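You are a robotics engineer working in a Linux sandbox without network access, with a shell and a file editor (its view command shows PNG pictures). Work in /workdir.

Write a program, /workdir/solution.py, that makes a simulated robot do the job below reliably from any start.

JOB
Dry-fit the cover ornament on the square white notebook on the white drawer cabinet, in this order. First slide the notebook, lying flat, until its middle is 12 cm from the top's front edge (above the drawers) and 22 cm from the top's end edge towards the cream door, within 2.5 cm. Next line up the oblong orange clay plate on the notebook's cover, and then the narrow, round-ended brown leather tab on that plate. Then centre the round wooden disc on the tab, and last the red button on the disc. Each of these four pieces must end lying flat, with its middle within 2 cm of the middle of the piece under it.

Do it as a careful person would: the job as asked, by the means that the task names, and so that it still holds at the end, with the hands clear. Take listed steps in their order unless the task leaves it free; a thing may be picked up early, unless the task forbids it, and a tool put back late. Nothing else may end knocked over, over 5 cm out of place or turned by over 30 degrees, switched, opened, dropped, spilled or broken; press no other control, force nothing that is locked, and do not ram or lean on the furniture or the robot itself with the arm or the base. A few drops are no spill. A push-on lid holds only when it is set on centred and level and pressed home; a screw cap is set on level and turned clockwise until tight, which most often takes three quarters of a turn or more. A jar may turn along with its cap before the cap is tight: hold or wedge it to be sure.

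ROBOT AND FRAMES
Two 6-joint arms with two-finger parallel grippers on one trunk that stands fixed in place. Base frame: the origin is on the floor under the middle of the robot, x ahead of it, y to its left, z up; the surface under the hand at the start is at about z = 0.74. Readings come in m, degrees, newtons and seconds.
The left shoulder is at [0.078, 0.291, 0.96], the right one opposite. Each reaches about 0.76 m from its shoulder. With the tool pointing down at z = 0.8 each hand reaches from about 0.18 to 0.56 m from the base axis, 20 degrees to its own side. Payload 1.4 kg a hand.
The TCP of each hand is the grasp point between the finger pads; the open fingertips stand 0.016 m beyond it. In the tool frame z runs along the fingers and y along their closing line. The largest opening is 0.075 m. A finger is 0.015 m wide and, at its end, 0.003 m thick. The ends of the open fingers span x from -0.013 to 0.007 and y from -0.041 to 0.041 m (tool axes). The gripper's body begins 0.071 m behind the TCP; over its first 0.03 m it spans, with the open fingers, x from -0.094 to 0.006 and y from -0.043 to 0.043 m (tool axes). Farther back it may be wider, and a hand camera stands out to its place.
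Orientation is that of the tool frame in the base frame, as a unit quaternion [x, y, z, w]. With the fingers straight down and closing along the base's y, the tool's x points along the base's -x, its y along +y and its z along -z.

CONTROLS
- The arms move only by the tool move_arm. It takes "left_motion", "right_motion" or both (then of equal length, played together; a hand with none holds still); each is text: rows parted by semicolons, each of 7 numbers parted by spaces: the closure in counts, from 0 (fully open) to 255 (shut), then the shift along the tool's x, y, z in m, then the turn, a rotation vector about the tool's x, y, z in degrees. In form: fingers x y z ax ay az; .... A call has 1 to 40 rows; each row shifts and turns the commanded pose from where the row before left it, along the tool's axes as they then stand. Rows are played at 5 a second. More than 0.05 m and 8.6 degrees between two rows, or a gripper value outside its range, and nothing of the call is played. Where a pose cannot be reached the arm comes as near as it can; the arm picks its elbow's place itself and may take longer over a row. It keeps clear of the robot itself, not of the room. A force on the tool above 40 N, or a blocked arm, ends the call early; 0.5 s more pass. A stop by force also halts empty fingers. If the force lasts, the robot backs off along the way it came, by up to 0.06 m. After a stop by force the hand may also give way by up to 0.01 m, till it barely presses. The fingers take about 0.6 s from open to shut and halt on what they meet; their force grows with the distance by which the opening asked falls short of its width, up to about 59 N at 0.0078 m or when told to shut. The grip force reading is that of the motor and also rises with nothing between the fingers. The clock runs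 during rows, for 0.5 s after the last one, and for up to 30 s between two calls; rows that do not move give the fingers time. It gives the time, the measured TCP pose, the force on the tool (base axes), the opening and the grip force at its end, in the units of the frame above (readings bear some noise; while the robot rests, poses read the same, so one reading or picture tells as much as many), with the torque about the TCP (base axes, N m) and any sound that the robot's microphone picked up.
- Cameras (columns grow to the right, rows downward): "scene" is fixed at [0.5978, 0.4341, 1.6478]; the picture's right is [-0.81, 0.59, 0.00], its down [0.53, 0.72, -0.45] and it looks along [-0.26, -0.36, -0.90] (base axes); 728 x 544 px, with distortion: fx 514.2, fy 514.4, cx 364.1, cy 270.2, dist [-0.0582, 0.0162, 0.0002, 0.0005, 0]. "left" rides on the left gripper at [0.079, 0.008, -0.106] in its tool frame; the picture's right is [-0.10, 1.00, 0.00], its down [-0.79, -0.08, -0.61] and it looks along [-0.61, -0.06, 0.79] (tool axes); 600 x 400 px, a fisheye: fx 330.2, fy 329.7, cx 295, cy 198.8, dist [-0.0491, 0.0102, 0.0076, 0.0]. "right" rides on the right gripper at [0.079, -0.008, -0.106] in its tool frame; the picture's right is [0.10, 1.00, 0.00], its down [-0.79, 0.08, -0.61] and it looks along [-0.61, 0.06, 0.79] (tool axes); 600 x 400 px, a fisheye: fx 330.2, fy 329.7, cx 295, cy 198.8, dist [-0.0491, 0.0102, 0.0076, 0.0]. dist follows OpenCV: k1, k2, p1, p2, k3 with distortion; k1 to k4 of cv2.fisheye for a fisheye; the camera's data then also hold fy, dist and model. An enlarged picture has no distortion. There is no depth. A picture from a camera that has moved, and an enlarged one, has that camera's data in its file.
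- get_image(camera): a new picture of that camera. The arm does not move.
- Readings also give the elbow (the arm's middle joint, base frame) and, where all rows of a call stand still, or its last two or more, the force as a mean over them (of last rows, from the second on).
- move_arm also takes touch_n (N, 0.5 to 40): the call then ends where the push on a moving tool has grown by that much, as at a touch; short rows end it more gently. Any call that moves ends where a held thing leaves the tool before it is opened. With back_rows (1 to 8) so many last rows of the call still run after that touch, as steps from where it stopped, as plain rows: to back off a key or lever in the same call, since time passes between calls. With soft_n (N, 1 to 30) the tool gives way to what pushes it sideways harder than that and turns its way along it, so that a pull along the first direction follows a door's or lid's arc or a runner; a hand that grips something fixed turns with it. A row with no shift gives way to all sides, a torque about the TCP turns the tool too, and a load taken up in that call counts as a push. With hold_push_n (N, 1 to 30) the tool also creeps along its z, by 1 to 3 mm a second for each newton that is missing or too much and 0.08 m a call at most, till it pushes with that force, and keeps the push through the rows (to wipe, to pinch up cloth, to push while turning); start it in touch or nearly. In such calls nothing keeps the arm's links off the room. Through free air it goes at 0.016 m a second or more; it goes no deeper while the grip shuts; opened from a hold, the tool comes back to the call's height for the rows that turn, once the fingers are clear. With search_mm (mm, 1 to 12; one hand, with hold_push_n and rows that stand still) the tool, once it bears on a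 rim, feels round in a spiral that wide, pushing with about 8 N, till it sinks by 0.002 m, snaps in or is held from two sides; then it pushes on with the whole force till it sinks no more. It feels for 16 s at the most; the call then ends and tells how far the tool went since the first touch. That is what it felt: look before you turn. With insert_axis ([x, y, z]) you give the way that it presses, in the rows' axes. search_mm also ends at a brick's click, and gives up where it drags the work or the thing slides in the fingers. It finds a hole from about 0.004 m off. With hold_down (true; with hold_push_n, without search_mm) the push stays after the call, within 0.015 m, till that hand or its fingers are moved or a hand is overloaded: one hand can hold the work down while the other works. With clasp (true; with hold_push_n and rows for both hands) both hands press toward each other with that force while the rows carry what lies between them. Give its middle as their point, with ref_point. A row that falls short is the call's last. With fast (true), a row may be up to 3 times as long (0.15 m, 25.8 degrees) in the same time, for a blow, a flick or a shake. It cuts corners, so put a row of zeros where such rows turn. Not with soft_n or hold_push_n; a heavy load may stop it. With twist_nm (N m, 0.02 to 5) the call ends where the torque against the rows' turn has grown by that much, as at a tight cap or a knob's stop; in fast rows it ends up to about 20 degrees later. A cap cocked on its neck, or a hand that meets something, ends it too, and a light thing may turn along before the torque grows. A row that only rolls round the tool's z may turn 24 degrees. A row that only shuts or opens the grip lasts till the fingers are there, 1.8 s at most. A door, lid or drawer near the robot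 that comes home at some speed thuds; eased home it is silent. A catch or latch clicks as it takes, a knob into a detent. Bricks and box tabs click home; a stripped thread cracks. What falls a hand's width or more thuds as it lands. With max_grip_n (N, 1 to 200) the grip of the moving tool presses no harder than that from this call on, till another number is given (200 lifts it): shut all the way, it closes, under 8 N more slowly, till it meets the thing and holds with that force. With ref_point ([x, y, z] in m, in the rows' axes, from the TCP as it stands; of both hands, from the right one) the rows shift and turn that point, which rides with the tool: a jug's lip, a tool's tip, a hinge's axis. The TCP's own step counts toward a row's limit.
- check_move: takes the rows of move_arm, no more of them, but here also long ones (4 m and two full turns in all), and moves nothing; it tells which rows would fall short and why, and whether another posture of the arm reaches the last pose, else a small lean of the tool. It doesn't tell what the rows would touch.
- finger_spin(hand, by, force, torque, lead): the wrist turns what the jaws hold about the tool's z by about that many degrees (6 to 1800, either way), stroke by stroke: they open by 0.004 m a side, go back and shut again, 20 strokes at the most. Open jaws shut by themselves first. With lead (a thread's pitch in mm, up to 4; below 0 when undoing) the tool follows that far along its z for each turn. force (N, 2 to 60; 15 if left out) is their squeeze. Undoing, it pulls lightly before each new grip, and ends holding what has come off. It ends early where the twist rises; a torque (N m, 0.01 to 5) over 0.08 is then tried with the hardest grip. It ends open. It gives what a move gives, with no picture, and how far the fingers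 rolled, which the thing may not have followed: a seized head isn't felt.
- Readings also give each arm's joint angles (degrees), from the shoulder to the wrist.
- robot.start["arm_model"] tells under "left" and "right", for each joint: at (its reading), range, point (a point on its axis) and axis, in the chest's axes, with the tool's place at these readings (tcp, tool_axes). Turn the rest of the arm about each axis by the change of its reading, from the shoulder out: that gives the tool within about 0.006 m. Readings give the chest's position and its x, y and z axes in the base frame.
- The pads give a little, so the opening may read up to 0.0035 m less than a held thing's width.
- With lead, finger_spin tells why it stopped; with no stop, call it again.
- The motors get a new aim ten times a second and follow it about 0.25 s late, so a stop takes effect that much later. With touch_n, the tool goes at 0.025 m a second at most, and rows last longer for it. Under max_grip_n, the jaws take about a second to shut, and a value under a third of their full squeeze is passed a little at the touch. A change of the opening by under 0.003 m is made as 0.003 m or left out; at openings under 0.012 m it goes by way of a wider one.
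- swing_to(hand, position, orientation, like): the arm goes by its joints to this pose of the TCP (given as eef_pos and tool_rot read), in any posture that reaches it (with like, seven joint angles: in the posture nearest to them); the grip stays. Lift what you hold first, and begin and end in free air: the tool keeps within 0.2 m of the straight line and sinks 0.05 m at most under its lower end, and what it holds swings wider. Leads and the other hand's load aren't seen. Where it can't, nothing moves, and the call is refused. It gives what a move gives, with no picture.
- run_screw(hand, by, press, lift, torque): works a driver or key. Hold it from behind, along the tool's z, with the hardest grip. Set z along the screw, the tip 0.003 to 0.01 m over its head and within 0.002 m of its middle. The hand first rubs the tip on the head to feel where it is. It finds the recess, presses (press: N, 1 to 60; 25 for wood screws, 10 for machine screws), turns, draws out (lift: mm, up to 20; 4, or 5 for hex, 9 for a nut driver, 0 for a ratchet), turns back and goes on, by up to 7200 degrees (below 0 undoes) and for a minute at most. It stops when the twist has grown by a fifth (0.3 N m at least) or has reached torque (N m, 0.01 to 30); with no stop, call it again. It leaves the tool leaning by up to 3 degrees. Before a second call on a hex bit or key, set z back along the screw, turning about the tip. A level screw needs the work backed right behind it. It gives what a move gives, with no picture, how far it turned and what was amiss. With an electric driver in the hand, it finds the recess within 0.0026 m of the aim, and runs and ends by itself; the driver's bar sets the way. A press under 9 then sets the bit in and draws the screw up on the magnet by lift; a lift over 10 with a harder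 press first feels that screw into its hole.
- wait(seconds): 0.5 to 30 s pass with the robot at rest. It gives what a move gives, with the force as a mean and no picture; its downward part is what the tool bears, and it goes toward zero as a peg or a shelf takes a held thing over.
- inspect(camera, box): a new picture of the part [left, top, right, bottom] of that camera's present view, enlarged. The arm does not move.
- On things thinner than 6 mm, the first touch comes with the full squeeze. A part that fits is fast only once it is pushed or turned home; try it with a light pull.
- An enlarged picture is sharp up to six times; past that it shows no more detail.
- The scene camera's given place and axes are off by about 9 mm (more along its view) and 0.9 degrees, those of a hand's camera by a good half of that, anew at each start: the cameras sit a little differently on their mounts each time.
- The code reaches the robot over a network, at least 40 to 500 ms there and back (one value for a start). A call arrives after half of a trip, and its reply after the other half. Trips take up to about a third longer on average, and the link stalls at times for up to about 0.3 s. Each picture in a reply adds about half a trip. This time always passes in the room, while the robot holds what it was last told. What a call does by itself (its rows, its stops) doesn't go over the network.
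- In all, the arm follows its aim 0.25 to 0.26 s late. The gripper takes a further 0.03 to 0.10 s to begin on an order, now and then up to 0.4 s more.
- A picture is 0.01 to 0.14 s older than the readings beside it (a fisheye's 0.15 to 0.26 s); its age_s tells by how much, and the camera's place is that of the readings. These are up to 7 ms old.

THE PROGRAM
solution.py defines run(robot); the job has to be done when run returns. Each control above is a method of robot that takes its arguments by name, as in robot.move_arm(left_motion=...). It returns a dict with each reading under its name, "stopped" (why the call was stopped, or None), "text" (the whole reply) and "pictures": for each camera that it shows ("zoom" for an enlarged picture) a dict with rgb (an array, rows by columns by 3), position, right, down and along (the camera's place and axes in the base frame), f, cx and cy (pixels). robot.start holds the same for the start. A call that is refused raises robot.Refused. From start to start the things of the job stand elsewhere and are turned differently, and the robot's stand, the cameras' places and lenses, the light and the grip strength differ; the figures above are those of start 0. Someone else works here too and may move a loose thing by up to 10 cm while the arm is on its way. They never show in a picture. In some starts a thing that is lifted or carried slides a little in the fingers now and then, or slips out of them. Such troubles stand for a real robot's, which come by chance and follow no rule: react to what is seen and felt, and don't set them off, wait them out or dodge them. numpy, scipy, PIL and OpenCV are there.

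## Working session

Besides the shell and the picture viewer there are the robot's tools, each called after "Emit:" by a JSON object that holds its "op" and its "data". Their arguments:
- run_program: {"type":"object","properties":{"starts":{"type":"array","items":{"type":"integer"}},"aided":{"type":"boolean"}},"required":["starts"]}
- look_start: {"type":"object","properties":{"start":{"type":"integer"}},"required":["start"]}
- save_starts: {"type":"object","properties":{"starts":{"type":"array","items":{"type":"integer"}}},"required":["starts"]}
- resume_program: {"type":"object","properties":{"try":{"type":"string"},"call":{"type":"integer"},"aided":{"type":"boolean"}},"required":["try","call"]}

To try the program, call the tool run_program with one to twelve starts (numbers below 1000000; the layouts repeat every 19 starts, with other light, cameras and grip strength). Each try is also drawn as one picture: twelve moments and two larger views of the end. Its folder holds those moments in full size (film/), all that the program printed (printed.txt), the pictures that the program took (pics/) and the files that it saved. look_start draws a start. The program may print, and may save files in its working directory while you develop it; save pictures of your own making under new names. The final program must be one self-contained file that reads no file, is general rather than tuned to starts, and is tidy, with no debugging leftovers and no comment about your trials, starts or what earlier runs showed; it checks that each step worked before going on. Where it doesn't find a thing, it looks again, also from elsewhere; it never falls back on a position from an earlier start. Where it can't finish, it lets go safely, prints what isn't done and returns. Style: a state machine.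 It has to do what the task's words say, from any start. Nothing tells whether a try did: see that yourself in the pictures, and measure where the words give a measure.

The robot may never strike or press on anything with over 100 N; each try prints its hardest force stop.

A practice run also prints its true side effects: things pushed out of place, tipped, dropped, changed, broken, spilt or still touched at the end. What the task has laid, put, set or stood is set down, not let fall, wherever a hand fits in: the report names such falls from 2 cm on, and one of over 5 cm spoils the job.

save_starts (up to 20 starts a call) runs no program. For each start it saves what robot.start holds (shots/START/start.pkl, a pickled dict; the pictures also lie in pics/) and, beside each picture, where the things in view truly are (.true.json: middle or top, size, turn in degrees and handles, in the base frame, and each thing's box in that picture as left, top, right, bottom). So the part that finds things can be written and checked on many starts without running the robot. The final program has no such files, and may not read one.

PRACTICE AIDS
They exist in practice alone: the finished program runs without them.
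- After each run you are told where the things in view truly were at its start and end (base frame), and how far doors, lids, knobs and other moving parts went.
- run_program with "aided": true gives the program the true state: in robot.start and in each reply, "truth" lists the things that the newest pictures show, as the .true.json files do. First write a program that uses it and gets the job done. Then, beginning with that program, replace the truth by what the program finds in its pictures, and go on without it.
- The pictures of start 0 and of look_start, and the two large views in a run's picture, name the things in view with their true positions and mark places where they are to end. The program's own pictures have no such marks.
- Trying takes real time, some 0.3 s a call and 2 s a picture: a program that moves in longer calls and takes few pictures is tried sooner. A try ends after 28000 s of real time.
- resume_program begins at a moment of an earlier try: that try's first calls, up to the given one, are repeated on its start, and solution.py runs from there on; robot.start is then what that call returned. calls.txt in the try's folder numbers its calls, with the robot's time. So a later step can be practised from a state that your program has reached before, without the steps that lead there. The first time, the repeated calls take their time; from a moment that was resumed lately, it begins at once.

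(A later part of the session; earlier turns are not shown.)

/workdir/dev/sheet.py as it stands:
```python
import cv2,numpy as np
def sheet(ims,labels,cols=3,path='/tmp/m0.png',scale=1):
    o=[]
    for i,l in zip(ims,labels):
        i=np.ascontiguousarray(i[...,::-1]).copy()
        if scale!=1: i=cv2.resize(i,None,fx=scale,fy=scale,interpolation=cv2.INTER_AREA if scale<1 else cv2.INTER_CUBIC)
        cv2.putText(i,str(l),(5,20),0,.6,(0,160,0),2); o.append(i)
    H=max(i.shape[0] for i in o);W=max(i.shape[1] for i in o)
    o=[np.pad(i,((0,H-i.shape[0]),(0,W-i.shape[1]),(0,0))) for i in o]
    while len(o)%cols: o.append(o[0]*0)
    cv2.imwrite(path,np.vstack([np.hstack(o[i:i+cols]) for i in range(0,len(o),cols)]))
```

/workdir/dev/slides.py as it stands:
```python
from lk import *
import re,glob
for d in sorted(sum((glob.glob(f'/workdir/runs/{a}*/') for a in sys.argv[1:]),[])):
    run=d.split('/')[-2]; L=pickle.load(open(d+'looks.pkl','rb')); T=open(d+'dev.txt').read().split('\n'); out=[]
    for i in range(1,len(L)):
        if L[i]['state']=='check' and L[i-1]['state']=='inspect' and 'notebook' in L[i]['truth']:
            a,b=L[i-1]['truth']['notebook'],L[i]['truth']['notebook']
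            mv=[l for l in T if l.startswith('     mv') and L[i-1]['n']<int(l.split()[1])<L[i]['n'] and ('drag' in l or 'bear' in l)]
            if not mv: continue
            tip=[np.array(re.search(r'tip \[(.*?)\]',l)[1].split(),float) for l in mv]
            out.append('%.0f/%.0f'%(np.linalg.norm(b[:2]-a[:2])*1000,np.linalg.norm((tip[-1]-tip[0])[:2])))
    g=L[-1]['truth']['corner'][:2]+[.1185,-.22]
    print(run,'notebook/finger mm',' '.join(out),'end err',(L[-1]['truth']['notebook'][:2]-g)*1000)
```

```bash
cd /workdir/dev; cat devlog.py; cat why.py; cat lk.py; ls ../runs; cat ../runs/019_start17/dev.txt | cut -c1-220 | head -90
```

```text
# ======================= development wrapper =======================
import pickle as _pk, time as _tm, traceback as _tb
np.set_printoptions(precision=1, suppress=True, linewidth=220)
_NM={'notebook':'notebook','slab':'plate','tab':'tab','blank':'disc','button':'button'}
_LOG=[]; _TXT=[]; _T={}
def _say(*a): _TXT.append(' '.join(str(x) for x in a))
def _truth(tr):
    for t in tr or []:
        n=t['name'].split()[-1]
        if n in _NM and 'centre' in t: _T[_NM[n]]=np.array([*t['centre'][:2],t['foot_top_z'][0],np.radians(t['yaw']),t.get('tilt',0)])
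        if t['name']=='side cabinet top': _T['corner']=np.array([t['top'][0]-.2175,t['top'][1]+.38,.74,0,0])
class _Proxy:
    def __init__(s,r): s._r=r; s.start=r.start; s.Refused=r.Refused; s.n=0; s.job=None; _truth(r.start.get('truth'))
    def __getattr__(s,name):
        f=getattr(s._r,name)
        def g(**kw):
            r=f(**kw); s.n+=1; _truth(r.get('truth'))
            if name=='move_arm':
                h='left' if 'left_motion' in kw else 'right'; s.last=r
                if r['stopped']: _say('   STOPPED',r['stopped']); print('stopped:',r['stopped'][:80])
                if 'sound' in r['text'].lower() or 'thud' in r['text'].lower(): _say('   TEXT',r['text'][-200:])
            return r
        return g
_send=Arm.send
def _send2(s,*a,**k):
    r=_send(s,*a,**k)
    import sys
    fr=sys._getframe(1); nm=[]
    while fr and len(nm)<3 and fr.f_code.co_name not in('run','_st'): nm.append(fr.f_code.co_name); fr=fr.f_back
    _say('     mv',s.robot.n,s.side[0],'<'.join(nm),'tip',s.tip*1000,'lag',(s.position-s.aim[0])*1000,np.degrees(rotvec(s.rotation@s.aim[1].T)),'gap %.1f'%(s.gap*1000),'F',s.robot.last[s.side+'_contact_force'])
    return r
Arm.send=_send2
_fuse=World.fuse
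def _fuse2(s,view,sg):
    s._sg=sg; s._before=dict(s.known); return _fuse(s,view,sg)
World.fuse=_fuse2
_obs=World.observe
def _obs2(s,view,wanted=()):
    job=s._job
    e=dict(pic={k:(cv2.imencode('.png',v)[1] if k=='rgb' else v) for k,v in view.picture.items()},camera=view.camera,centre=view.centre.copy(),pivot=view.pivot.copy(),mean=s.mean.copy(),cov=s.cov.copy(),known=dict(s.known),wanted=list(wanted),truth=dict(_T),
           held=(job.subject,job.carried_pose()) if job.hold is not None else None,n=job.robot.n,state=job._state)
    t0=_tm.time(); r=_obs(s,view,wanted)
    e.update(seen={n:(f.pose,f.marks.pixels) for n,f in s._sg.items() if n in r},after=s.mean.copy(),known_after=dict(s.known)); _LOG.append(e)
    def d(n):
        x='%s%d%s'%(n[:3],len(s._sg[n].marks.index),'*' if s.known.get(n)==1 else '')
        v=(s[n]-_T[n][:4]) if n in _T else s[n]
        p=np.radians(SHAPES[n].symmetry_deg)
        return x+'[%.0f,%.0f%s]'%(v[0]*1000,v[1]*1000,',%.0fd'%np.degrees(wrap(v[3],p)) if p else '')
    o=s[view.camera]
    _say('  LOOK',len(_LOG)-1,'call',job.robot.n,view.camera,'%.1fs'%(_tm.time()-t0),' '.join(d(n) for n in SHAPES if n in r),'| drop',[n for n in s._sg if n not in r],'missed',[n for n in wanted if n not in r],'off',o[:3]*1000,np.degrees(o[3:]),
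         'hold %s %.0f'%(job.hold[0]*1000,np.degrees(job.hold[1])) if job.hold is not None else '')
    return r
World.observe=_obs2
def run(robot):
    p=_Proxy(robot); job=Job(p); job.world._job=job; seq=[]
    def wrapstate(name):
        f=getattr(job,name)
        def _st():
            job._state=name; pl=job.plan
            _say('STATE',name,job.subject,'spot',None if job.spot is None else job.spot*1000,'' if not pl else '%s tilt %.0f yaw %.0f->%.0f gap %.0f off %s'%(pl.arm.side,*np.degrees([pl.tilt,pl.yaw,pl.end_yaw]),pl.gap*1000,pl.offset*1000))
            if name not in('choose','check','carry','inspect','grasp'): seq.append(name[:3]+(':'+job.subject[:3] if name in('slide','approach') else ''))
            return f()
        setattr(job,name,_st)
    for st in State:
        if st is not State.END: wrapstate(st.name.lower())
    try: job.run()
    except Exception: print(_tb.format_exc()); _say(_tb.format_exc())
    finally:
        print(' '.join(seq),'| calls',p.n,'looks',len(_LOG))
        for a in job.arms.values(): _say('mounts',a.side,[len(r) for r in a.finger_rays.values()],None if a.mount is None else a.mount*1000)
        _say('final',{n:(job.world[n][:2]*1000) for n in SHAPES},'truth',{n:v[:2]*1000 for n,v in _T.items()})
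        open('dev.txt','w').write('\n'.join(_TXT)); _pk.dump(_LOG,open('looks.pkl','wb'))
from lk import *
_r=World.refine
def r2(s,view,name,guess,held=False):
    if name!=NAME: return _r(s,view,name,guess,held)
    rec=[]; m0=view.marks
    def m(*a):
        r=m0(*a); rec.append((a,r)); return r
    view.marks=m; f=_r(s,view,name,guess,held); view.marks=m0
    if guess is None: print('   no guess'); return f
    a,(mk_,ins)=rec[-1]
    e=np.abs(view.misfit(name,mk_,a[1],a[2])) if len(mk_.index) else np.array([])
    px=view.project(np.insert(placed_outline(name,a[1])[0]*.8+.2*a[1][:2],2,a[1][2]+SHAPES[name].height,axis=1),a[2])[None]
    print('   guess-prior',(guess-(E['held'][1] if held else s[name]))[:2]*1000,'in sight',ins,'of',len(OUTLINES[name][0]),'marks',len(mk_.index),'good',(e<1.3).sum(),'ok' if f else 'REJ','hue',np.percentile(sample(view.hue,px),[15,50,85]),'val',100*np.percentile(sample(view.value,px),[15,50,85]))
    global SEEN; SEEN={name:mk_.pixels}
    return f
World.refine=r2
NAME=sys.argv[1]; ims=[]; lb=[]
for a in sys.argv[2:]:
    run,idx=a.split(':'); L=load(run)
    for i in map(int,idx.split(',')):
        E=e=L[i]; v,w=mk(e); print(run,i,e['state']); SEEN={}
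        if e['held']:
            n,p=e['held']; w.find_near(v,n,p,held=True); v.hide(n,p,w[v.camera])
        w.observe(v,e['wanted']); ims.append(draw(e,v,SEEN)); lb.append(f'{run} {i}')
sheet(ims[:12],lb,cols=3,scale=.85)
import pickle,sys,time
exec(open('/workdir/dev/p1_base.py').read()+open('/workdir/dev/p2_vision.py').read())
sys.path.insert(0,'/workdir/dev')
from sheet import sheet
np.set_printoptions(precision=1,suppress=True,linewidth=200)
def load(run):
    import glob
    return pickle.load(open(glob.glob(f'/workdir/runs/{run}*/looks.pkl')[0],'rb'))
def mk(e):
    pic=dict(e['pic']); pic['rgb']=cv2.imdecode(pic['rgb'],1)
    v=View(pic,e['camera'],e['pivot']); v.centre=e['centre'].copy()
    w=World(); w.mean=e['mean'].copy(); w.cov=e['cov'].copy(); w.known=dict(e['known'])
    return v,w
def draw(e,v,seen,off=None,scale=1,crop=None):
    out=cv2.resize(v.picture['rgb'],None,fx=scale,fy=scale,interpolation=cv2.INTER_CUBIC)
    col={'notebook':(0,200,0),'plate':(0,255,255),'tab':(0,0,255),'disc':(0,255,0),'button':(255,255,0),'corner':(0,0,255)}
    for n,px in seen.items():
        for u in px: cv2.circle(out,(int(((u[0]+.5)*scale-.5)*16),int(((u[1]+.5)*scale-.5)*16)),20,col[n],-1,cv2.LINE_AA,4)
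    if crop is not None:
        c=np.clip(np.array(crop)*scale,[200,150],np.array(out.shape[1::-1])-[200,150]).astype(int); out=out[c[1]-150:c[1]+150,c[0]-200:c[0]+200]
    return out
if __name__=='__main__':
    ims=[];lb=[]
    opts=[a for a in sys.argv[1:] if '=' in a]; O=dict(a.split('=') for a in opts)
    for a in sys.argv[1:]:
        if '=' in a: continue
        run,idx=a.split(':'); L=load(run)
        for i in map(int,idx.split(',')):
            e=L[i]; v,w=mk(e); crop=None
            if 'crop' in O:
                p=e['after'][w.slot[O['crop']]]; crop=v.project(p[:3],e['after'][w.slot[v.camera]])
            ims.append(draw(e,v,{} if 'raw' in O else {n:s[1] for n,s in e['seen'].items()},scale=float(O.get('z',1)),crop=crop)); lb.append(f"{run} {i} {e['state']}")
    sheet(ims,lb,cols=int(O.get('cols',3 if 'crop' not in O else 4)),scale=float(O.get('s',.85 if 'crop' not in O else 1)))
002_start18
003_start0
004_start1
005_start0
005_start15
005_start17
006_start0
007_start0
007_start1
007_start2
007_start3
009_start1
010_start3
010_start4
010_start5
010_start6
010_start7
010_start8
011_start3
012_start6
013_start6
014_start6
015_start5
015_start6
016_start6
017_start10
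017_start6
017_start9
018_start11
018_start12
018_start13
018_start14
019_start15
019_start16
019_start17
019_start18
STATE survey None spot None 
     mv 1 l go<travel<park tip [262.7 442.7 929.9] lag [ 2.7  2.6 -0.1] [0.3 0.1 0.2] gap 74.9 F [4.0, 1.4, 1.0]
     mv 2 r go<travel<survey tip [ 359.3 -190.8  920.8] lag [-0.8 -0.9  0.8] [ 0.3 -0.2  0.2] gap 74.9 F [-4.0, -2.6, -2.1]
  LOOK 0 call 4 right 4.9s pla69*[-7,-3,-5d] tab54*[-14,2,-5d] dis57*[-9,-12] but36*[21,14] | drop [] missed ['notebook', 'corner'] off [-0.1  0.6  2.7] [-2.3 -0.  -0. ] 
     mv 5 r go<travel<park tip [ 283.  -320.1  929.6] lag [ 3.   0.1 -0.3] [-0.5 -0.1  0.2] gap 74.9 F [3.8, -0.1, -0.1]
     mv 6 l go<travel<survey tip [449.8  40.4 913.4] lag [-0.2  0.5  3.4] [-0.3  0.  -0.2] gap 74.9 F [-6.1, 3.9, -1.6]
  LOOK 1 call 8 left 1.6s not98*[0,-6,-3d] dis60[-12,-7] but36[4,4] cor38*[11,9,-3d] | drop [] missed [] off [ 4.3  0.3 -0.5] [ 0.9  1.4 -1.9] 
     mv 9 l go<travel<survey tip [419.8 140.2 906.8] lag [-0.   0.1 -3.2] [0.4 0.6 0.4] gap 74.9 F [4.7, -3.1, 1.9]
  LOOK 2 call 11 left 1.3s not79[-1,-5,-3d] dis59[-11,-5] but36[3,2] | drop [] missed ['corner'] off [ 5.  -0.9 -0.2] [ 0.9  0.3 -1.7] 
     mv 12 l go<travel<survey tip [341.8 101.5 917.7] lag [ 1.9  1.4 -2.3] [ 0.3  0.5 -0.2] gap 74.9 F [3.9, -1.3, 0.1]
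  LOOK 3 call 14 left 1.4s not73[-2,-2,-1d] pla70[-5,-1,-1d] tab54[-6,0,-1d] dis38[-6,-2] but36[0,1] | drop [] missed ['corner'] off [ 1.5  3.9 -0.2] [0.9 0.8 0.4] 
     mv 15 l go<travel<park tip [258.5 439.5 929.3] lag [-1.4 -0.7 -0.7] [0.6 0.2 0.2] gap 74.9 F [-2.2, -2.4, -1.1]
     mv 16 r go<travel<survey tip [420.  -40.8 903.3] lag [-0.  -0.8  3.3] [ 0.2 -0.  -0.1] gap 74.9 F [-5.1, -4.4, -1.3]
  LOOK 4 call 18 right 0.4s not96[-4,-1,-0d] pla44[-4,-0,0d] dis60[-5,-0] but36[-3,0] cor31[-0,-0,-0d] | drop [] missed [] off [ 1.7 -1.  -1.2] [-3.5 -2.6  4.3] 
STATE choose None spot None 
STATE inspect notebook spot [413.5 -40.6] left tilt 15 yaw -30->-30 gap 40 off [-13.9   8. ]
     mv 19 r go<travel<park tip [ 283.2 -319.5  928.7] lag [ 3.2  0.6 -1.3] [-0.2 -0.   0.1] gap 74.9 F [3.4, 0.7, 0.7]
     mv 20 l go<travel<overlook tip [480.2  66.8 883.6] lag [-0.1  0.8  3.6] [-0.5 -0.3  0.2] gap 74.9 F [-5.3, 3.3, -1.3]
     mv 21 l go<travel<overlook tip [481.8  65.4 854.3] lag [ 1.4 -0.6  7.4] [-0.6 -0.4  0.1] gap 74.9 F [-0.2, 0.6, 1.1]
  LOOK 5 call 23 left 0.3s not95[-4,0,-0d] pla70[-3,-1,0d] tab54[-3,0,-0d] dis20[-4,0] | drop [] missed [] off [-2.5  2.6 -2.6] [0.3 0.4 1.2] 
STATE choose notebook spot [413.5 -40.6] left tilt 15 yaw -30->-30 gap 40 off [-13.9   8. ]
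STATE slide notebook spot [413.1 -40.4] left tilt 15 yaw -30->-30 gap 40 off [-13.9   8. ]
     mv 24 l set_gap<slide tip [481.   65.2 848.1] lag [ 1.2 -0.4  3.1] [-0.6 -0.3  0.1] gap 38.9 F [-2.0, 0.9, 1.0]
     mv 25 l go<slide tip [512.1  48.4 792.3] lag [-0.1  0.5  4.4] [-0.4 -0.2  0.1] gap 38.9 F [-6.0, 4.3, 0.1]
     mv 26 l nudge<settle<slide tip [515.2  46.6 784. ] lag [ 2.7 -0.9  8.9] [-0.9 -0.8  0.2] gap 38.9 F [-0.2, 0.8, 1.4]
     mv 27 l nudge<settle<slide tip [511.2  48.7 773.5] lag [ 1.5 -0.1  5.6] [-0.8 -0.4  0.3] gap 38.9 F [-4.3, 3.5, 1.1]
     mv 28 l nudge<lower<slide tip [511.3  48.3 770.1] lag [ 1.  -0.2  7.3] [-0.8 -0.4  0.3] gap 38.9 F [1.4, -2.1, 2.0]
     mv 29 l nudge<lower<slide tip [512.3  47.6 766.8] lag [ 2.  -0.9  7.8] [-0.9 -0.5  0.3] gap 38.9 F [-2.1, 1.3, 1.2]
     mv 30 l nudge<lower<slide tip [513.4  47.1 765.5] lag [ 3.  -1.3  9.5] [-1.1 -0.8  0.3] gap 38.9 F [0.5, 0.6, 1.5]
     mv 31 l nudge<lower<slide tip [512.6  47.3 760.8] lag [ 2.3 -1.1  7.8] [-1.  -0.6  0.3] gap 38.9 F [1.3, 0.5, 1.8]
     mv 32 l nudge<lower<slide tip [512.6  47.2 759.6] lag [ 2.3 -1.2  9.6] [-1.  -0.6  0.3] gap 38.9 F [0.4, -0.5, 2.1]
     mv 33 l nudge<lower<slide tip [512.6  47.2 759.4] lag [ 2.3 -1.2 12.4] [-1.  -0.6  0.3] gap 38.9 F [1.8, 0.6, 4.5]
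     mv 34 l press<drag<slide tip [502.7  40.8 756.6] lag [74.3 -2.6 54.9] [ -3.2 -15.4   1.4] gap 38.9 F [6.5, 3.1, 13.9]
     mv 35 l press<drag<slide tip [491.   30.5 756.9] lag [79.4 -4.1 54.1] [ -3.1 -16.7   1.4] gap 39.3 F [8.3, 2.8, 14.2]
     mv 36 l press<drag<slide tip [471.4  18.9 756.9] lag [76.8 -6.6 52.9] [ -3.1 -16.5   0.4] gap 39.6 F [7.5, 2.7, 13.5]
     mv 37 l press<drag<slide tip [454.5   7.  757.3] lag [70.6 -7.7 50.9] [ -3.1 -14.8   0.7] gap 39.6 F [7.7, 1.1, 13.7]
     mv 38 l press<drag<slide tip [440.4  -3.4 757.3] lag [68.  -7.7 49.3] [ -3.3 -14.    1.1] gap 39.3 F [7.9, 2.0, 13.4]
     mv 39 l press<drag<slide tip [424.9 -15.  757.6] lag [68.7 -8.7 48.4] [ -3.4 -14.2   0.9] gap 39.6 F [7.8, 1.0, 13.7]
     mv 40 l press<drag<slide tip [413.6 -22.7 757.6] lag [67.5 -9.4 47.2] [ -3.1 -14.    1. ] gap 39.6 F [8.2, 2.1, 13.2]
     mv 41 l press<drag<slide tip [416.4 -20.1 760.6] lag [2.7 2.5 3. ] [ 0.2 -0.4  0. ] gap 38.9 F [-1.9, 2.8, 0.0]
     mv 42 l nudge<rise<slide tip [411.7 -18.  796.4] lag [-1.7  4.3 -9.3] [ 1.2  0.7 -0.1] gap 38.9 F [0.2, 0.2, -2.5]
STATE check notebook spot [413.1 -40.4] left tilt 15 yaw -30->-30 gap 40 off [-13.9   8. ]
     mv 43 l set_gap<measure_notebook<check tip [413.3 -19.9 799.3] lag [-0.2  2.6 -6.4] [ 0.7  0.3 -0.2] gap 74.9 F [3.3, -3.2, -0.9]
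     mv 44 l go<travel<measure_notebook tip [409.3 -58.  900.8] lag [-0.5 -0.3 -6.7] [ 0.6  0.4 -0.6] gap 74.9 F [3.7, -3.6, -0.1]
  LOOK 6 call 46 left 0.4s not94[-3,-0,0d] pla62[-3,-0,0d] dis60[-4,-0] but36[-3,0] cor39[-1,-0,-0d] | drop [] missed [] off [-1.3  2.4 -2.5] [0.9 1.3 1. ] 
     mv 47 l go<travel<measure_notebook tip [391.4  67.3 906.4] lag [-1.9 -2.1 -3.7] [0.  0.8 0.2] gap 74.9 F [5.7, -3.4, 1.4]
  LOOK 7 call 49 left 0.4s not84[-3,1,0d] pla28[-4,-0,-0d] dis59[-4,0] but30[-3,-0] cor24[0,-0,-0d] | drop [] missed [] off [-3.2 -0.1 -2.1] [0.9 0.1 1. ] 
STATE choose notebook spot [413.1 -40.4] left tilt 15 yaw -30->-30 gap 40 off [-13.9   8. ]
STATE inspect notebook spot [414.2 -40.6] left tilt 0 yaw -40->-40 gap 40 off [-36.8  30.9]
     mv 50 l go<travel<overlook tip [440.6  22.3 882.1] lag [ 0.3 -0.4  4.8] [-0.3 -0.3 -0.5] gap 74.9 F [4.1, -3.8, 2.0]
     mv 51 l go<travel<overlook tip [441.1  20.7 855.1] lag [-0.5 -1.   6.8] [-0.6 -0.5 -0.1] gap 74.9 F [-2.8, 3.0, 1.5]
  LOOK 8 call 53 left 0.3s not89[-3,1,0d] pla26[-4,-1,-0d] tab46[-4,1,-1d] dis59[-5,-0] cor18[1,-0,-0d] | drop [] missed [] off [-1.8  1.6 -1.3] [0.8 0.3 0.8] 
STATE choose notebook spot [414.2 -40.6] left tilt 0 yaw -40->-40 gap 40 off [-36.8  30.9]
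STATE slide notebook spot [414.2 -40.5] left tilt 0 yaw -40->-40 gap 40 off [-36.8  30.9]
     mv 54 l set_gap<slide tip [442.1  22.6 851. ] lag [-0.8 -0.8  1.8] [-0.3 -0.   0. ] gap 38.9 F [2.8, -1.1, 1.5]
     mv 55 l go<slide tip [430.8  30.  794.8] lag [ 0.5 -1.4  6.9] [-0.7 -0.4 -0. ] gap 38.9 F [-1.9, 2.1, 1.3]
     mv 56 l nudge<settle<slide tip [430.9  29.7 782.3] lag [ 1.  -3.   9.1] [-1.  -0.5 -0. ] gap 38.9 F [-0.8, -0.9, 0.5]
     mv 57 l nudge<settle<slide tip [429.   32.6 773.6] lag [-0.1 -1.8  6.2] [-0.7 -0.2 -0.1] gap 38.9 F [-6.3, 3.3, 0.0]
     mv 58 l nudge<settle<slide tip [429.4  31.4 773.4] lag [-0.7 -2.1  5.8] [-0.5  0.  -0.1] gap 38.9 F [-5.6, 4.6, 0.9]
     mv 59 l nudge<lower<slide tip [429.7  31.9 769.9] lag [-0.4 -1.7  7.7] [-0.5  0.1 -0.1] gap 38.9 F [-6.2, 3.7, 1.1]
     mv 60 l nudge<lower<slide tip [431.4  30.5 767.3] lag [ 1.2 -3.   9.2] [-0.7 -0.1 -0.1] gap 38.9 F [-0.4, 1.5, 1.4]
     mv 61 l nudge<lower<slide tip [430.5  31.3 762.1] lag [ 1.1 -2.8  6.9] [-0.6  0.1 -0.1] gap 38.9 F [1.2, -0.7, 0.7]
     mv 62 l nudge<lower<slide tip [429.9  31.9 759.9] lag [ 0.5 -2.2  7.7] [-0.6  0.1 -0.1] gap 38.9 F [1.2, -1.2, 0.4]
     mv 63 l nudge<lower<slide tip [429.9  31.8 759.7] lag [ 0.5 -2.3 10.5] [-0.6  0.1 -0.1] gap 38.9 F [-0.7, -0.5, 3.2]
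     mv 64 l nudge<lower<slide tip [429.9  31.7 759.5] lag [ 0.5 -2.4 13.3] [-0.6  0.1 -0.1] gap 38.9 F [-1.1, 0.2, 4.6]
     mv 65 l press<drag<slide tip [417.6  19.4 756.9] lag [45.7 10.8 54.7] [ 1.2 -9.2 -0.2] gap 39.6 F [6.3, 3.8, 17.0]
     mv 66 l press<drag<slide tip [403.9   8.7 757.3] lag [49.5  9.9 53.9] [  0.7 -10.1  -0.1] gap 39.6 F [7.4, 2.8, 17.2]
     mv 67 l press<drag<slide tip [387.2  -3.5 757.2] lag [50.2  7.6 52.2] [  0.8 -10.4  -0.1] gap 39.6 F [6.4, 2.3, 18.3]
     mv 68 l press<drag<slide tip [380.7  -8.4 757.5] lag [48.5  7.8 51.9] [ 0.6 -9.5  0.4] gap 38.6 F [7.2, 2.3, 17.6]
     mv 69 l press<drag<slide tip [381.4  -7.2 760.9] lag [0.7 1.2 3.3] [ 0.1 -0.1  0.4] gap 38.9 F [-7.2, 7.2, 0.9]
     mv 70 l nudge<rise<slide tip [379.1  -4.8 796.5] lag [-1.3  3.3 -8.4] [0.9 0.9 0.4] gap 38.9 F [-0.1, -0.6, -2.5]
STATE check notebook spot [414.2 -40.5] left tilt 0 yaw -40->-40 gap 40 off [-36.8  30.9]
     mv 71 l set_gap<measure_notebook<check tip [379.7  -5.7 799.4] lag [-0.7  2.5 -5.5] [0.9 0.8 0.4] gap 74.9 F [1.0, -0.6, -2.0]
     mv 72 l go<travel<measure_notebook tip [379.3  -4.6 878.3] lag [ 0.2  0.5 -1.3] [ 0.3  0.3 -0. ] gap 74.9 F [-2.9, 2.8, -2.4]
     mv 73 l go<travel<measure_notebook tip [409.8 -58.8 905. ] lag [-1.3 -0.7 -2.7] [ 0.3  0.3 -0.2] gap 74.9 F [5.0, -5.2, 2.0]
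  LOOK 9 call 75 left 0.4s not94[-3,-1,0d] pla62[-4,-0,-0d] dis60[-5,-1] but36[-2,0] cor40[1,-0,-0d] | drop [] missed [] off [-1.3  2.1 -2.8] [1.  1.2 0.8] 
     mv 76 l go<travel<measure_notebook tip [392.5  67.1 907. ] lag [-1.9 -2.4 -3. ] [0.  0.9 0.3] gap 74.9 F [-0.2, -0.7, 0.4]
  LOOK 10 call 78 left 0.3s not93[-3,-0,0d] pla26[-5,-1,-0d] dis59[-5,-0] but28[-2,0] cor24[1,0,-0d] | drop [] missed [] off [-2.6 -0.4 -1.8] [0.9 0.1 0.8] 
STATE choose notebook spot [414.2 -40.5] left tilt 0 yaw -40->-40 gap 40 off [-36.8  30.9]
STATE inspect notebook spot [414.2 -40.4] right tilt 0 yaw 40->40 gap 40 off [0. 0.]
     mv 79 l go<travel<park tip [258.3 438.2 930.1] lag [-1.6 -1.8  0.1] [0.1 0.3 0. ] gap 74.9 F [-2.5, -2.6, -1.8]
     mv 80 r go<travel<overlook tip [404.  -50.4 883.2] lag [ 0.2 -1.1  3.3] [ 0.2 -0.4 -0.5] gap 74.9 F [-6.1, -4.3, -1.7]
     mv 81 r go<travel<overlook tip [405.8 -48.7 856.3] lag [1.9 0.6 6.5] [ 0.4 -0.6 -0.5] gap 74.9 F [4.6, 2.5, 2.0]
  LOOK 11 call 84 right 0.3s not85[-3,-0,0d] pla44[-5,-0,-0d] dis60[-5,-0] but36[-3,0] cor39[0,0,-0d] | drop [] missed [] off [ 2.1 -0.3 -1.1] [-2.7 -2.7  4.6] 
STATE choose notebook spot [414.2 -40.4] right tilt 0 yaw 40->40 gap 40 off [0. 0.]
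STATE slide notebook spot [413.9 -40.3] right tilt 0 yaw 40->40 gap 40 off [0. 0.]
     mv 85 r set_gap<slide tip [404.1 -49.6 851.3] lag [-0.3 -0.7  1.3] [ 0.1 -0.2 -0.1] gap 38.9 F [-4.5, -2.9, -0.4]
     mv 86 r go<slide tip [426.5 -29.9 792. ] lag [-0.2  0.2  4.1] [ 0.5 -0.1  0.1] gap 38.9 F [-6.1, -3.7, 0.2]
     mv 87 r nudge<settle<slide tip [429.6 -28.3 782.8] lag [2.7 1.9 7.7] [ 0.7 -0.8  0.1] gap 38.9 F [0.0, 0.1, 1.8]
     mv 88 r nudge<settle<slide tip [426.  -30.9 774. ] lag [1.9 1.1 5.2] [ 0.6 -0.5  0.2] gap 38.9 F [-3.8, -3.5, 0.1]
```

```bash
cd /workdir/dev; grep -v '^     mv' ../runs/019_start17/dev.txt | cut -c1-200 | sed -n '28,62p'; python3 why.py plate 019_start17:14,15,16,17,18,19
```

```text
STATE check notebook spot [413.9 -40.3] right tilt 0 yaw 40->40 gap 40 off [0. 0.]
  LOOK 12 call 104 left 0.4s not87[-3,-0,-1d] pla57[-5,-0,-0d] dis60[-5,-1] but36[-2,1] cor41[1,0,-0d] | drop [] missed [] off [-0.3  3.4 -2. ] [1.  1.  0.9] 
  LOOK 13 call 107 left 0.3s not87[-3,-0,-1d] pla26[-5,-1,-1d] dis59[-5,-1] but32[-2,0] cor26[1,1,-0d] | drop [] missed [] off [-2.7  0.3 -1.7] [0.9 0.  0.7] 
STATE choose notebook spot [413.9 -40.3] right tilt 0 yaw 40->40 gap 40 off [0. 0.]
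STATE inspect plate spot None right tilt 0 yaw -1->0 gap 63 off [0. 0.]
  LOOK 14 call 113 right 0.3s not81[-4,-0,-0d] pla70[-4,0,-0d] tab53[-3,1,-0d] dis59[-5,0] | drop [] missed [] off [-1.9 -1.3 -1. ] [-3.1 -1.4  5.1] 
STATE choose plate spot None right tilt 0 yaw -1->0 gap 63 off [0. 0.]
STATE approach plate spot None right tilt 0 yaw -0->1 gap 63 off [0. 0.]
  LOOK 15 call 119 right 0.8s not44[-4,-0,-0d] tab32[-4,1,-0d] dis60[-6,-0] | drop [] missed ['plate'] off [-2.9  0.9 -0.9] [-3.1 -1.1  5.2] 
STATE check plate spot None right tilt 0 yaw -0->1 gap 63 off [0. 0.]
  LOOK 16 call 124 right 0.8s not73[-4,0,-1d] tab48[-4,1,-0d] dis59[-6,-1] | drop [] missed ['plate'] off [-2.  -1.3 -1.5] [-3.3 -1.1  4.7] 
  LOOK 17 call 127 right 1.1s not50[-4,0,-1d] tab50[-4,1,-0d] dis42[-7,-1] | drop [] missed ['plate'] off [-3.3 -0.3 -2.9] [-3.3 -0.7  4.9] 
STATE choose plate spot None right tilt 0 yaw -0->1 gap 63 off [0. 0.]
STATE survey plate spot None right tilt 0 yaw -0->1 gap 63 off [0. 0.]
  LOOK 18 call 131 right 0.9s not83[-4,-0,-1d] pla49*[-4,1,-0d] tab54[-5,1,-0d] dis60[-6,-1] but36[-3,1] | drop [] missed [] off [-2.1 -0.7 -1.6] [-3.4 -1.3  4.6] 
STATE choose plate spot None right tilt 0 yaw -0->1 gap 63 off [0. 0.]
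STATE inspect plate spot None right tilt 0 yaw -2->0 gap 58 off [-0.1 -2.5]
  LOOK 19 call 134 right 0.3s not79[-4,-0,-1d] pla50[-4,0,-0d] tab50[-5,0,-0d] dis60[-7,-1] but36[-3,1] | drop [] missed [] off [-2.6 -2.  -0.9] [-3.5 -1.7  4.5] 
STATE choose plate spot None right tilt 0 yaw -2->0 gap 58 off [-0.1 -2.5]
STATE approach plate spot None right tilt 0 yaw -2->0 gap 58 off [-0.1 -2.5]
  LOOK 20 call 143 right 0.4s not58[-4,-0,-1d] pla49[-5,0,-0d] tab54[-5,0,-0d] | drop [] missed [] off [-3.9 -1.2 -0.6] [-3.2 -1.7  4.8] 
STATE grasp plate spot None right tilt 0 yaw -2->0 gap 58 off [-0.1 -2.5]
STATE carry plate spot None right tilt 0 yaw -2->0 gap 58 off [-0.1 -2.5]
  LOOK 21 call 155 right 0.2s not70[-4,-0,-0d] tab54[-5,1,-0d] but26[-4,1] | drop [] missed [] off [-2.3 -2.7 -1.6] [-3.3 -2.   4.7] hold [-0.4 -0.   0.6] -0
  LOOK 22 call 159 right 0.3s not58[-5,-0,-0d] tab18[-5,1,-0d] but36[-4,1] | drop [] missed [] off [-1.4 -1.7 -2.2] [-3.4 -2.4  4.6] hold [-0.8 -0.1  1. ] -0
  LOOK 23 call 163 right 0.3s not56[-5,0,-1d] but36[-4,1] | drop [] missed [] off [-1.6 -2.  -2.3] [-3.4 -2.5  4.7] hold [-0.9 -0.2  1. ] -0
STATE place plate spot None right tilt 0 yaw -2->0 gap 58 off [-0.1 -2.5]
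STATE check plate spot None right tilt 0 yaw -2->0 gap 58 off [-0.1 -2.5]
  LOOK 24 call 180 right 0.4s not85[-1,2,-0d] pla68[-1,2,-0d] tab54[-2,3,-0d] but36[-0,3] cor34[2,3,-0d] | drop [] missed [] off [ 2.2  0.3 -3.5] [-3.  -2.7  4.7] 
STATE choose plate spot None right tilt 0 yaw -2->0 gap 58 off [-0.1 -2.5]
STATE inspect tab spot None right tilt 0 yaw -0->1 gap 46 off [0. 0.]
  LOOK 25 call 185 right 0.4s not83[-1,2,-0d] pla70[-1,3,-0d] tab54[-1,2,-0d] dis29[-3,1] | drop [] missed [] off [-0.6  1.7 -1.7] [-2.9 -1.   5.3] 
STATE choose tab spot None right tilt 0 yaw -0->1 gap 46 off [0. 0.]
STATE approach tab spot None right tilt 0 yaw -0->1 gap 46 off [0. 0.]
  LOOK 26 call 191 right 0.3s not46[-1,2,-0d] tab52[-1,2,-0d] | drop [] missed [] off [-0.9  1.8 -0.2] [-2.9 -0.7  5.4] 
019_start17 14 inspect
   guess-prior [8. 2.] in sight 70 of 70 marks 70 good 70 ok hue [13.4 13.6 13.8] val [90.6 91.4 93.1]
019_start17 15 approach
   no guess
   guess-prior [-68.8  26.9] in sight 23 of 70 marks 23 good 23 ok hue [ 0.   6.5 14.1] val [ 0.  44.4 93.7]
019_start17 16 check
   no guess
   guess-prior [-72.3  30.9] in sight 32 of 70 marks 32 good 32 ok hue [12.7 13.7 14.4] val [86.5 92.2 95. ]
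019_start17 17 check
   no guess
   guess-prior [-67.9  27. ] in sight 33 of 70 marks 33 good 33 ok hue [ 0.  13.8 14.8] val [ 0.  92.2 98.4]
   guess-prior [-114.1   54.6] in sight 5 of 70 marks 1 good 0 REJ hue [0. 0. 0.] val [0. 0. 0.]
019_start17 18 survey
   guess-prior [-73.8  31. ] in sight 49 of 70 marks 49 good 49 ok hue [12.8 14.2 14.8] val [86.3 93.3 96.1]
019_start17 19 inspect
   guess-prior [0. 2.] in sight 50 of 70 marks 50 good 50 ok hue [12.8 13.7 14.3] val [87.6 92.  95.2]
```

View /tmp/m0.png

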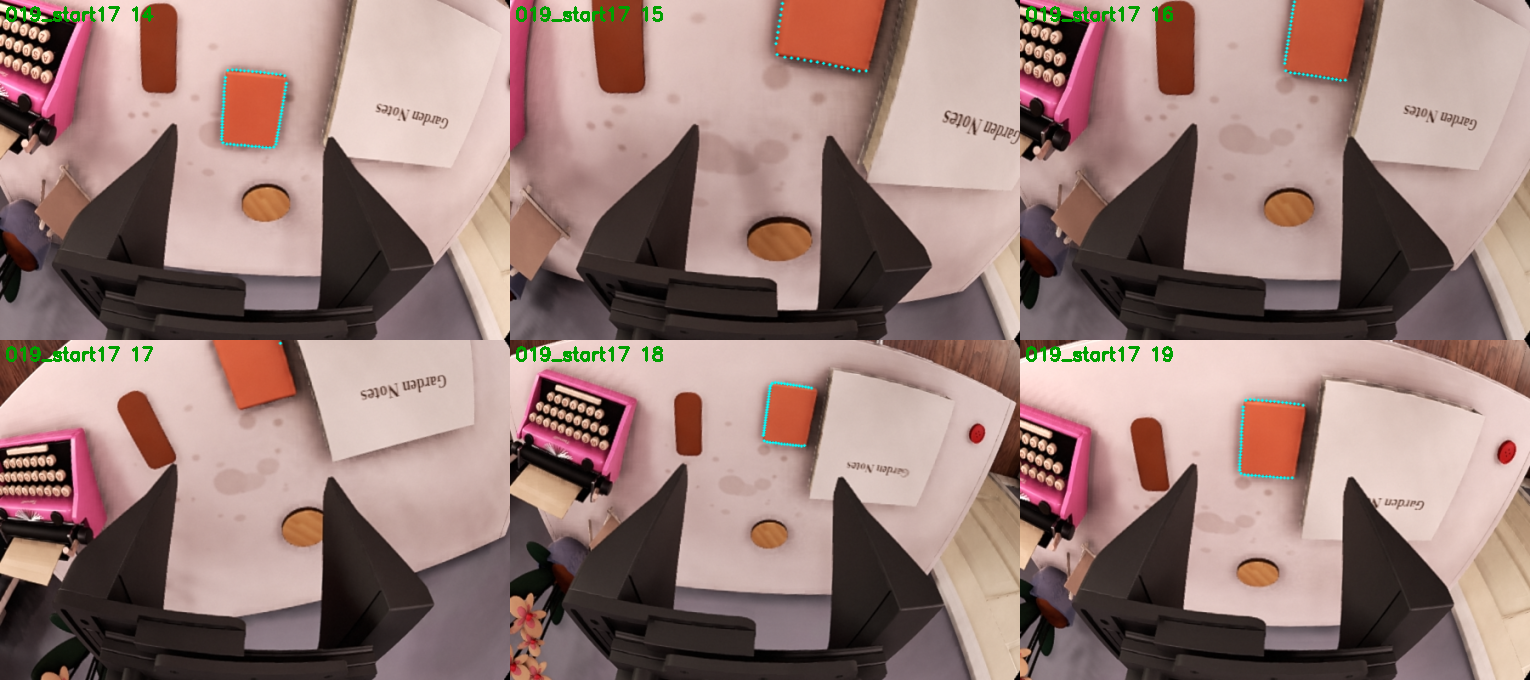

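```bash
cd /workdir/dev; cat rep.py; for r in 017 018 019; do python3 rep.py $r; done; for r in 017 018 019; do python3 slides.py $r; done; for d in ../runs/01[789]*; do echo $d $(head -c 400 $d/printed.txt); done
```

```text
from lk import *
import glob,re
for d in sorted(sum((glob.glob(f'/workdir/runs/{a}*/') for a in sys.argv[1:]),[])):
    run=d.split('/')[-2]; L=pickle.load(open(d+'looks.pkl','rb')); T=open(d+'dev.txt').read(); t=L[-1]['truth']
    w=World(); w.mean=L[-1]['after']
    o=''
    if t:
        g=t['corner'][:2]+[.1185,-.22]
        o='true '+' '.join('%s%s'%(n[:3],((t[n][:2]-(t[STACK[i-1]][:2] if i else g))*1000).round().astype(int)) for i,n in enumerate(STACK))
    c=w['corner']; g=c[:2]+turn(c[3])@[.12,-.22]
    o+=' est '+' '.join('%s'%((w[n][:2]-(w[STACK[i-1]][:2] if i else g))*1000).round().astype(int) for i,n in enumerate(STACK))
    print(run,o,'stops',T.count('STOPPED'),'sounds',T.count('TEXT'),'missed',T.count('STATE missed'),'surveys',T.count('STATE survey'),'survey looks',sum(e['state']=='survey' for e in L))
017_start10 true not[ 1 -1] pla[-4 -2] tab[-2 -3] dis[ 0 -1] but[-4  2] est [-3  0] [-3 -3] [-2 -2] [-1  0] [-3  1] stops 0 sounds 0 missed 0 surveys 1 survey looks 3
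017_start6 true not[ 4 -4] pla[-4 -1] tab[-5 -5] dis[5 5] but[-3  1] est [ 0 -4] [-4 -2] [-4 -5] [4 6] [-2  0] stops 0 sounds 0 missed 0 surveys 1 survey looks 3
017_start9 true not[ 0 -1] pla[-4  3] tab[-6 -7] dis[2 1] but[-3  1] est [-5  0] [-4  2] [-5 -7] [1 2] [-2  1] stops 0 sounds 0 missed 0 surveys 1 survey looks 4
018_start11 true not[2 3] pla[-6 -3] tab[-3  0] dis[-1 -2] but[-1  0] est [-3  5] [-5 -3] [-3  0] [-2 -1] [ 0 -1] stops 0 sounds 0 missed 0 surveys 1 survey looks 3
018_start12 true not[-2 -7] pla[-5 -2] tab[-4 -3] dis[3 2] but[-2  1] est [-6 -7] [-4 -3] [-4 -1] [2 2] [-2  0] stops 1 sounds 0 missed 0 surveys 1 survey looks 3
018_start13 true not[5 1] pla[-4 -2] tab[-6 -3] dis[1 0] but[-6  4] est [1 2] [-4 -3] [-6 -3] [0 1] [-5  3] stops 0 sounds 0 missed 0 surveys 1 survey looks 3
018_start14 true not[2 2] pla[-2 -1] tab[-6 -5] dis[1 1] but[-2  2] est [-2  3] [-2 -2] [-6 -4] [1 1] [-2  1] stops 0 sounds 0 missed 0 surveys 1 survey looks 3
019_start15 true not[11  5] pla[-5 -2] tab[-2  0] dis[ 0 -1] but[-2  1] est [7 9] [-5 -6] [-1  0] [-1  0] [-1  0] stops 0 sounds 0 missed 0 surveys 1 survey looks 5
019_start16 true not[ 4 -2] pla[-1  2] tab[-3 -2] dis[-1 -1] but[-5  3] est [ 0 -1] [-2  1] [-2 -1] [-2 -1] [-5  2] stops 0 sounds 0 missed 0 surveys 1 survey looks 4
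019_start17 true not[-1 -3] pla[-6 -4] tab[-8 -6] dis[4 3] but[-3  3] est [-6 -2] [-6 -4] [-7 -5] [2 4] [-2  2] stops 0 sounds 0 missed 0 surveys 2 survey looks 6
019_start18 true not[-3 -5] pla[-4  0] tab[ 4 -3] dis[1 1] but[-4 -2] est [-8 -4] [-3 -2] [ 4 -2] [0 2] [-3 -4] stops 0 sounds 0 missed 0 surveys 1 survey looks 13
017_start10 notebook/finger mm 48/51 81/97 17/14 end err [ 1. -1.]
017_start6 notebook/finger mm 54/101 49/77 38/30 end err [ 4. -4.]
017_start9 notebook/finger mm 114/109 28/24 0/34 end err [ 0. -1.]
018_start11 notebook/finger mm 47/54 57/74 30/17 end err [2. 3.]
018_start12 notebook/finger mm 98/106 50/48 0/7 end err [-2. -7.]
018_start13 notebook/finger mm 81/109 56/55 end err [5. 1.]
018_start14 notebook/finger mm 66/103 73/74 end err [2. 2.]
019_start15 notebook/finger mm 73/97 52/41 31/32 26/22 end err [11.  5.]
019_start16 notebook/finger mm 81/109 59/61 end err [ 4. -2.]
019_start17 notebook/finger mm 72/106 50/45 22/21 end err [-1. -3.]
019_start18 notebook/finger mm 84/83 34/28 end err [-3. -5.]
../runs/017_start10 Done: the notebook is in its place, with plate, tab, disc and button stacked on it. sur sli:not sli:not sli:not app:pla pla app:tab pla app:dis pla app:but pla fin | calls 301 looks 38
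../runs/017_start6 Done: the notebook is in its place, with plate, tab, disc and button stacked on it. sur sli:not sli:not sli:not app:pla pla app:tab pla app:dis pla app:but pla fin | calls 308 looks 39
../runs/017_start9 Done: the notebook is in its place, with plate, tab, disc and button stacked on it. sur sli:not sli:not sli:pla app:pla pla app:tab pla app:dis pla app:but pla fin | calls 308 looks 38
../runs/018_start11 Done: the notebook is in its place, with plate, tab, disc and button stacked on it. sur sli:not sli:not sli:not app:pla app:pla pla app:tab pla app:dis pla app:but pla fin | calls 321 looks 43
../runs/018_start12 stopped: stopped in row 8 (right hand): the held thing left the tool; the commanded pose Done: the notebook is in its place, with plate, tab, disc and button stacked on it. sur sli:not sli:not app:pla sli:pla app:pla pla app:tab pla app:dis pla app:but pla fin | calls 334 looks 43
../runs/018_start13 Done: the notebook is in its place, with plate, tab, disc and button stacked on it. sur sli:not sli:not app:pla pla app:tab pla app:dis pla app:but pla fin | calls 271 looks 36
../runs/018_start14 Done: the notebook is in its place, with plate, tab, disc and button stacked on it. sur sli:not sli:not app:pla pla app:tab pla app:dis pla app:but pla fin | calls 273 looks 35
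../runs/019_start15 Done: the notebook is in its place, with plate, tab, disc and button stacked on it. sur sli:not sli:not sli:not sli:not app:pla pla app:tab pla app:dis pla app:but pla fin | calls 335 looks 44
../runs/019_start16 Done: the notebook is in its place, with plate, tab, disc and button stacked on it. sur sli:not sli:not app:pla pla app:tab pla app:dis pla app:but pla fin | calls 287 looks 38
../runs/019_start17 Done: the notebook is in its place, with plate, tab, disc and button stacked on it. sur sli:not sli:not sli:not app:pla sur app:pla pla app:tab pla app:dis pla app:but pla fin | calls 330 looks 45
../runs/019_start18 Done: the notebook is in its place, with plate, tab, disc and button stacked on it. sur sli:not sli:not app:pla pla app:tab pla app:dis pla app:but pla fin | calls 328 looks 51
```

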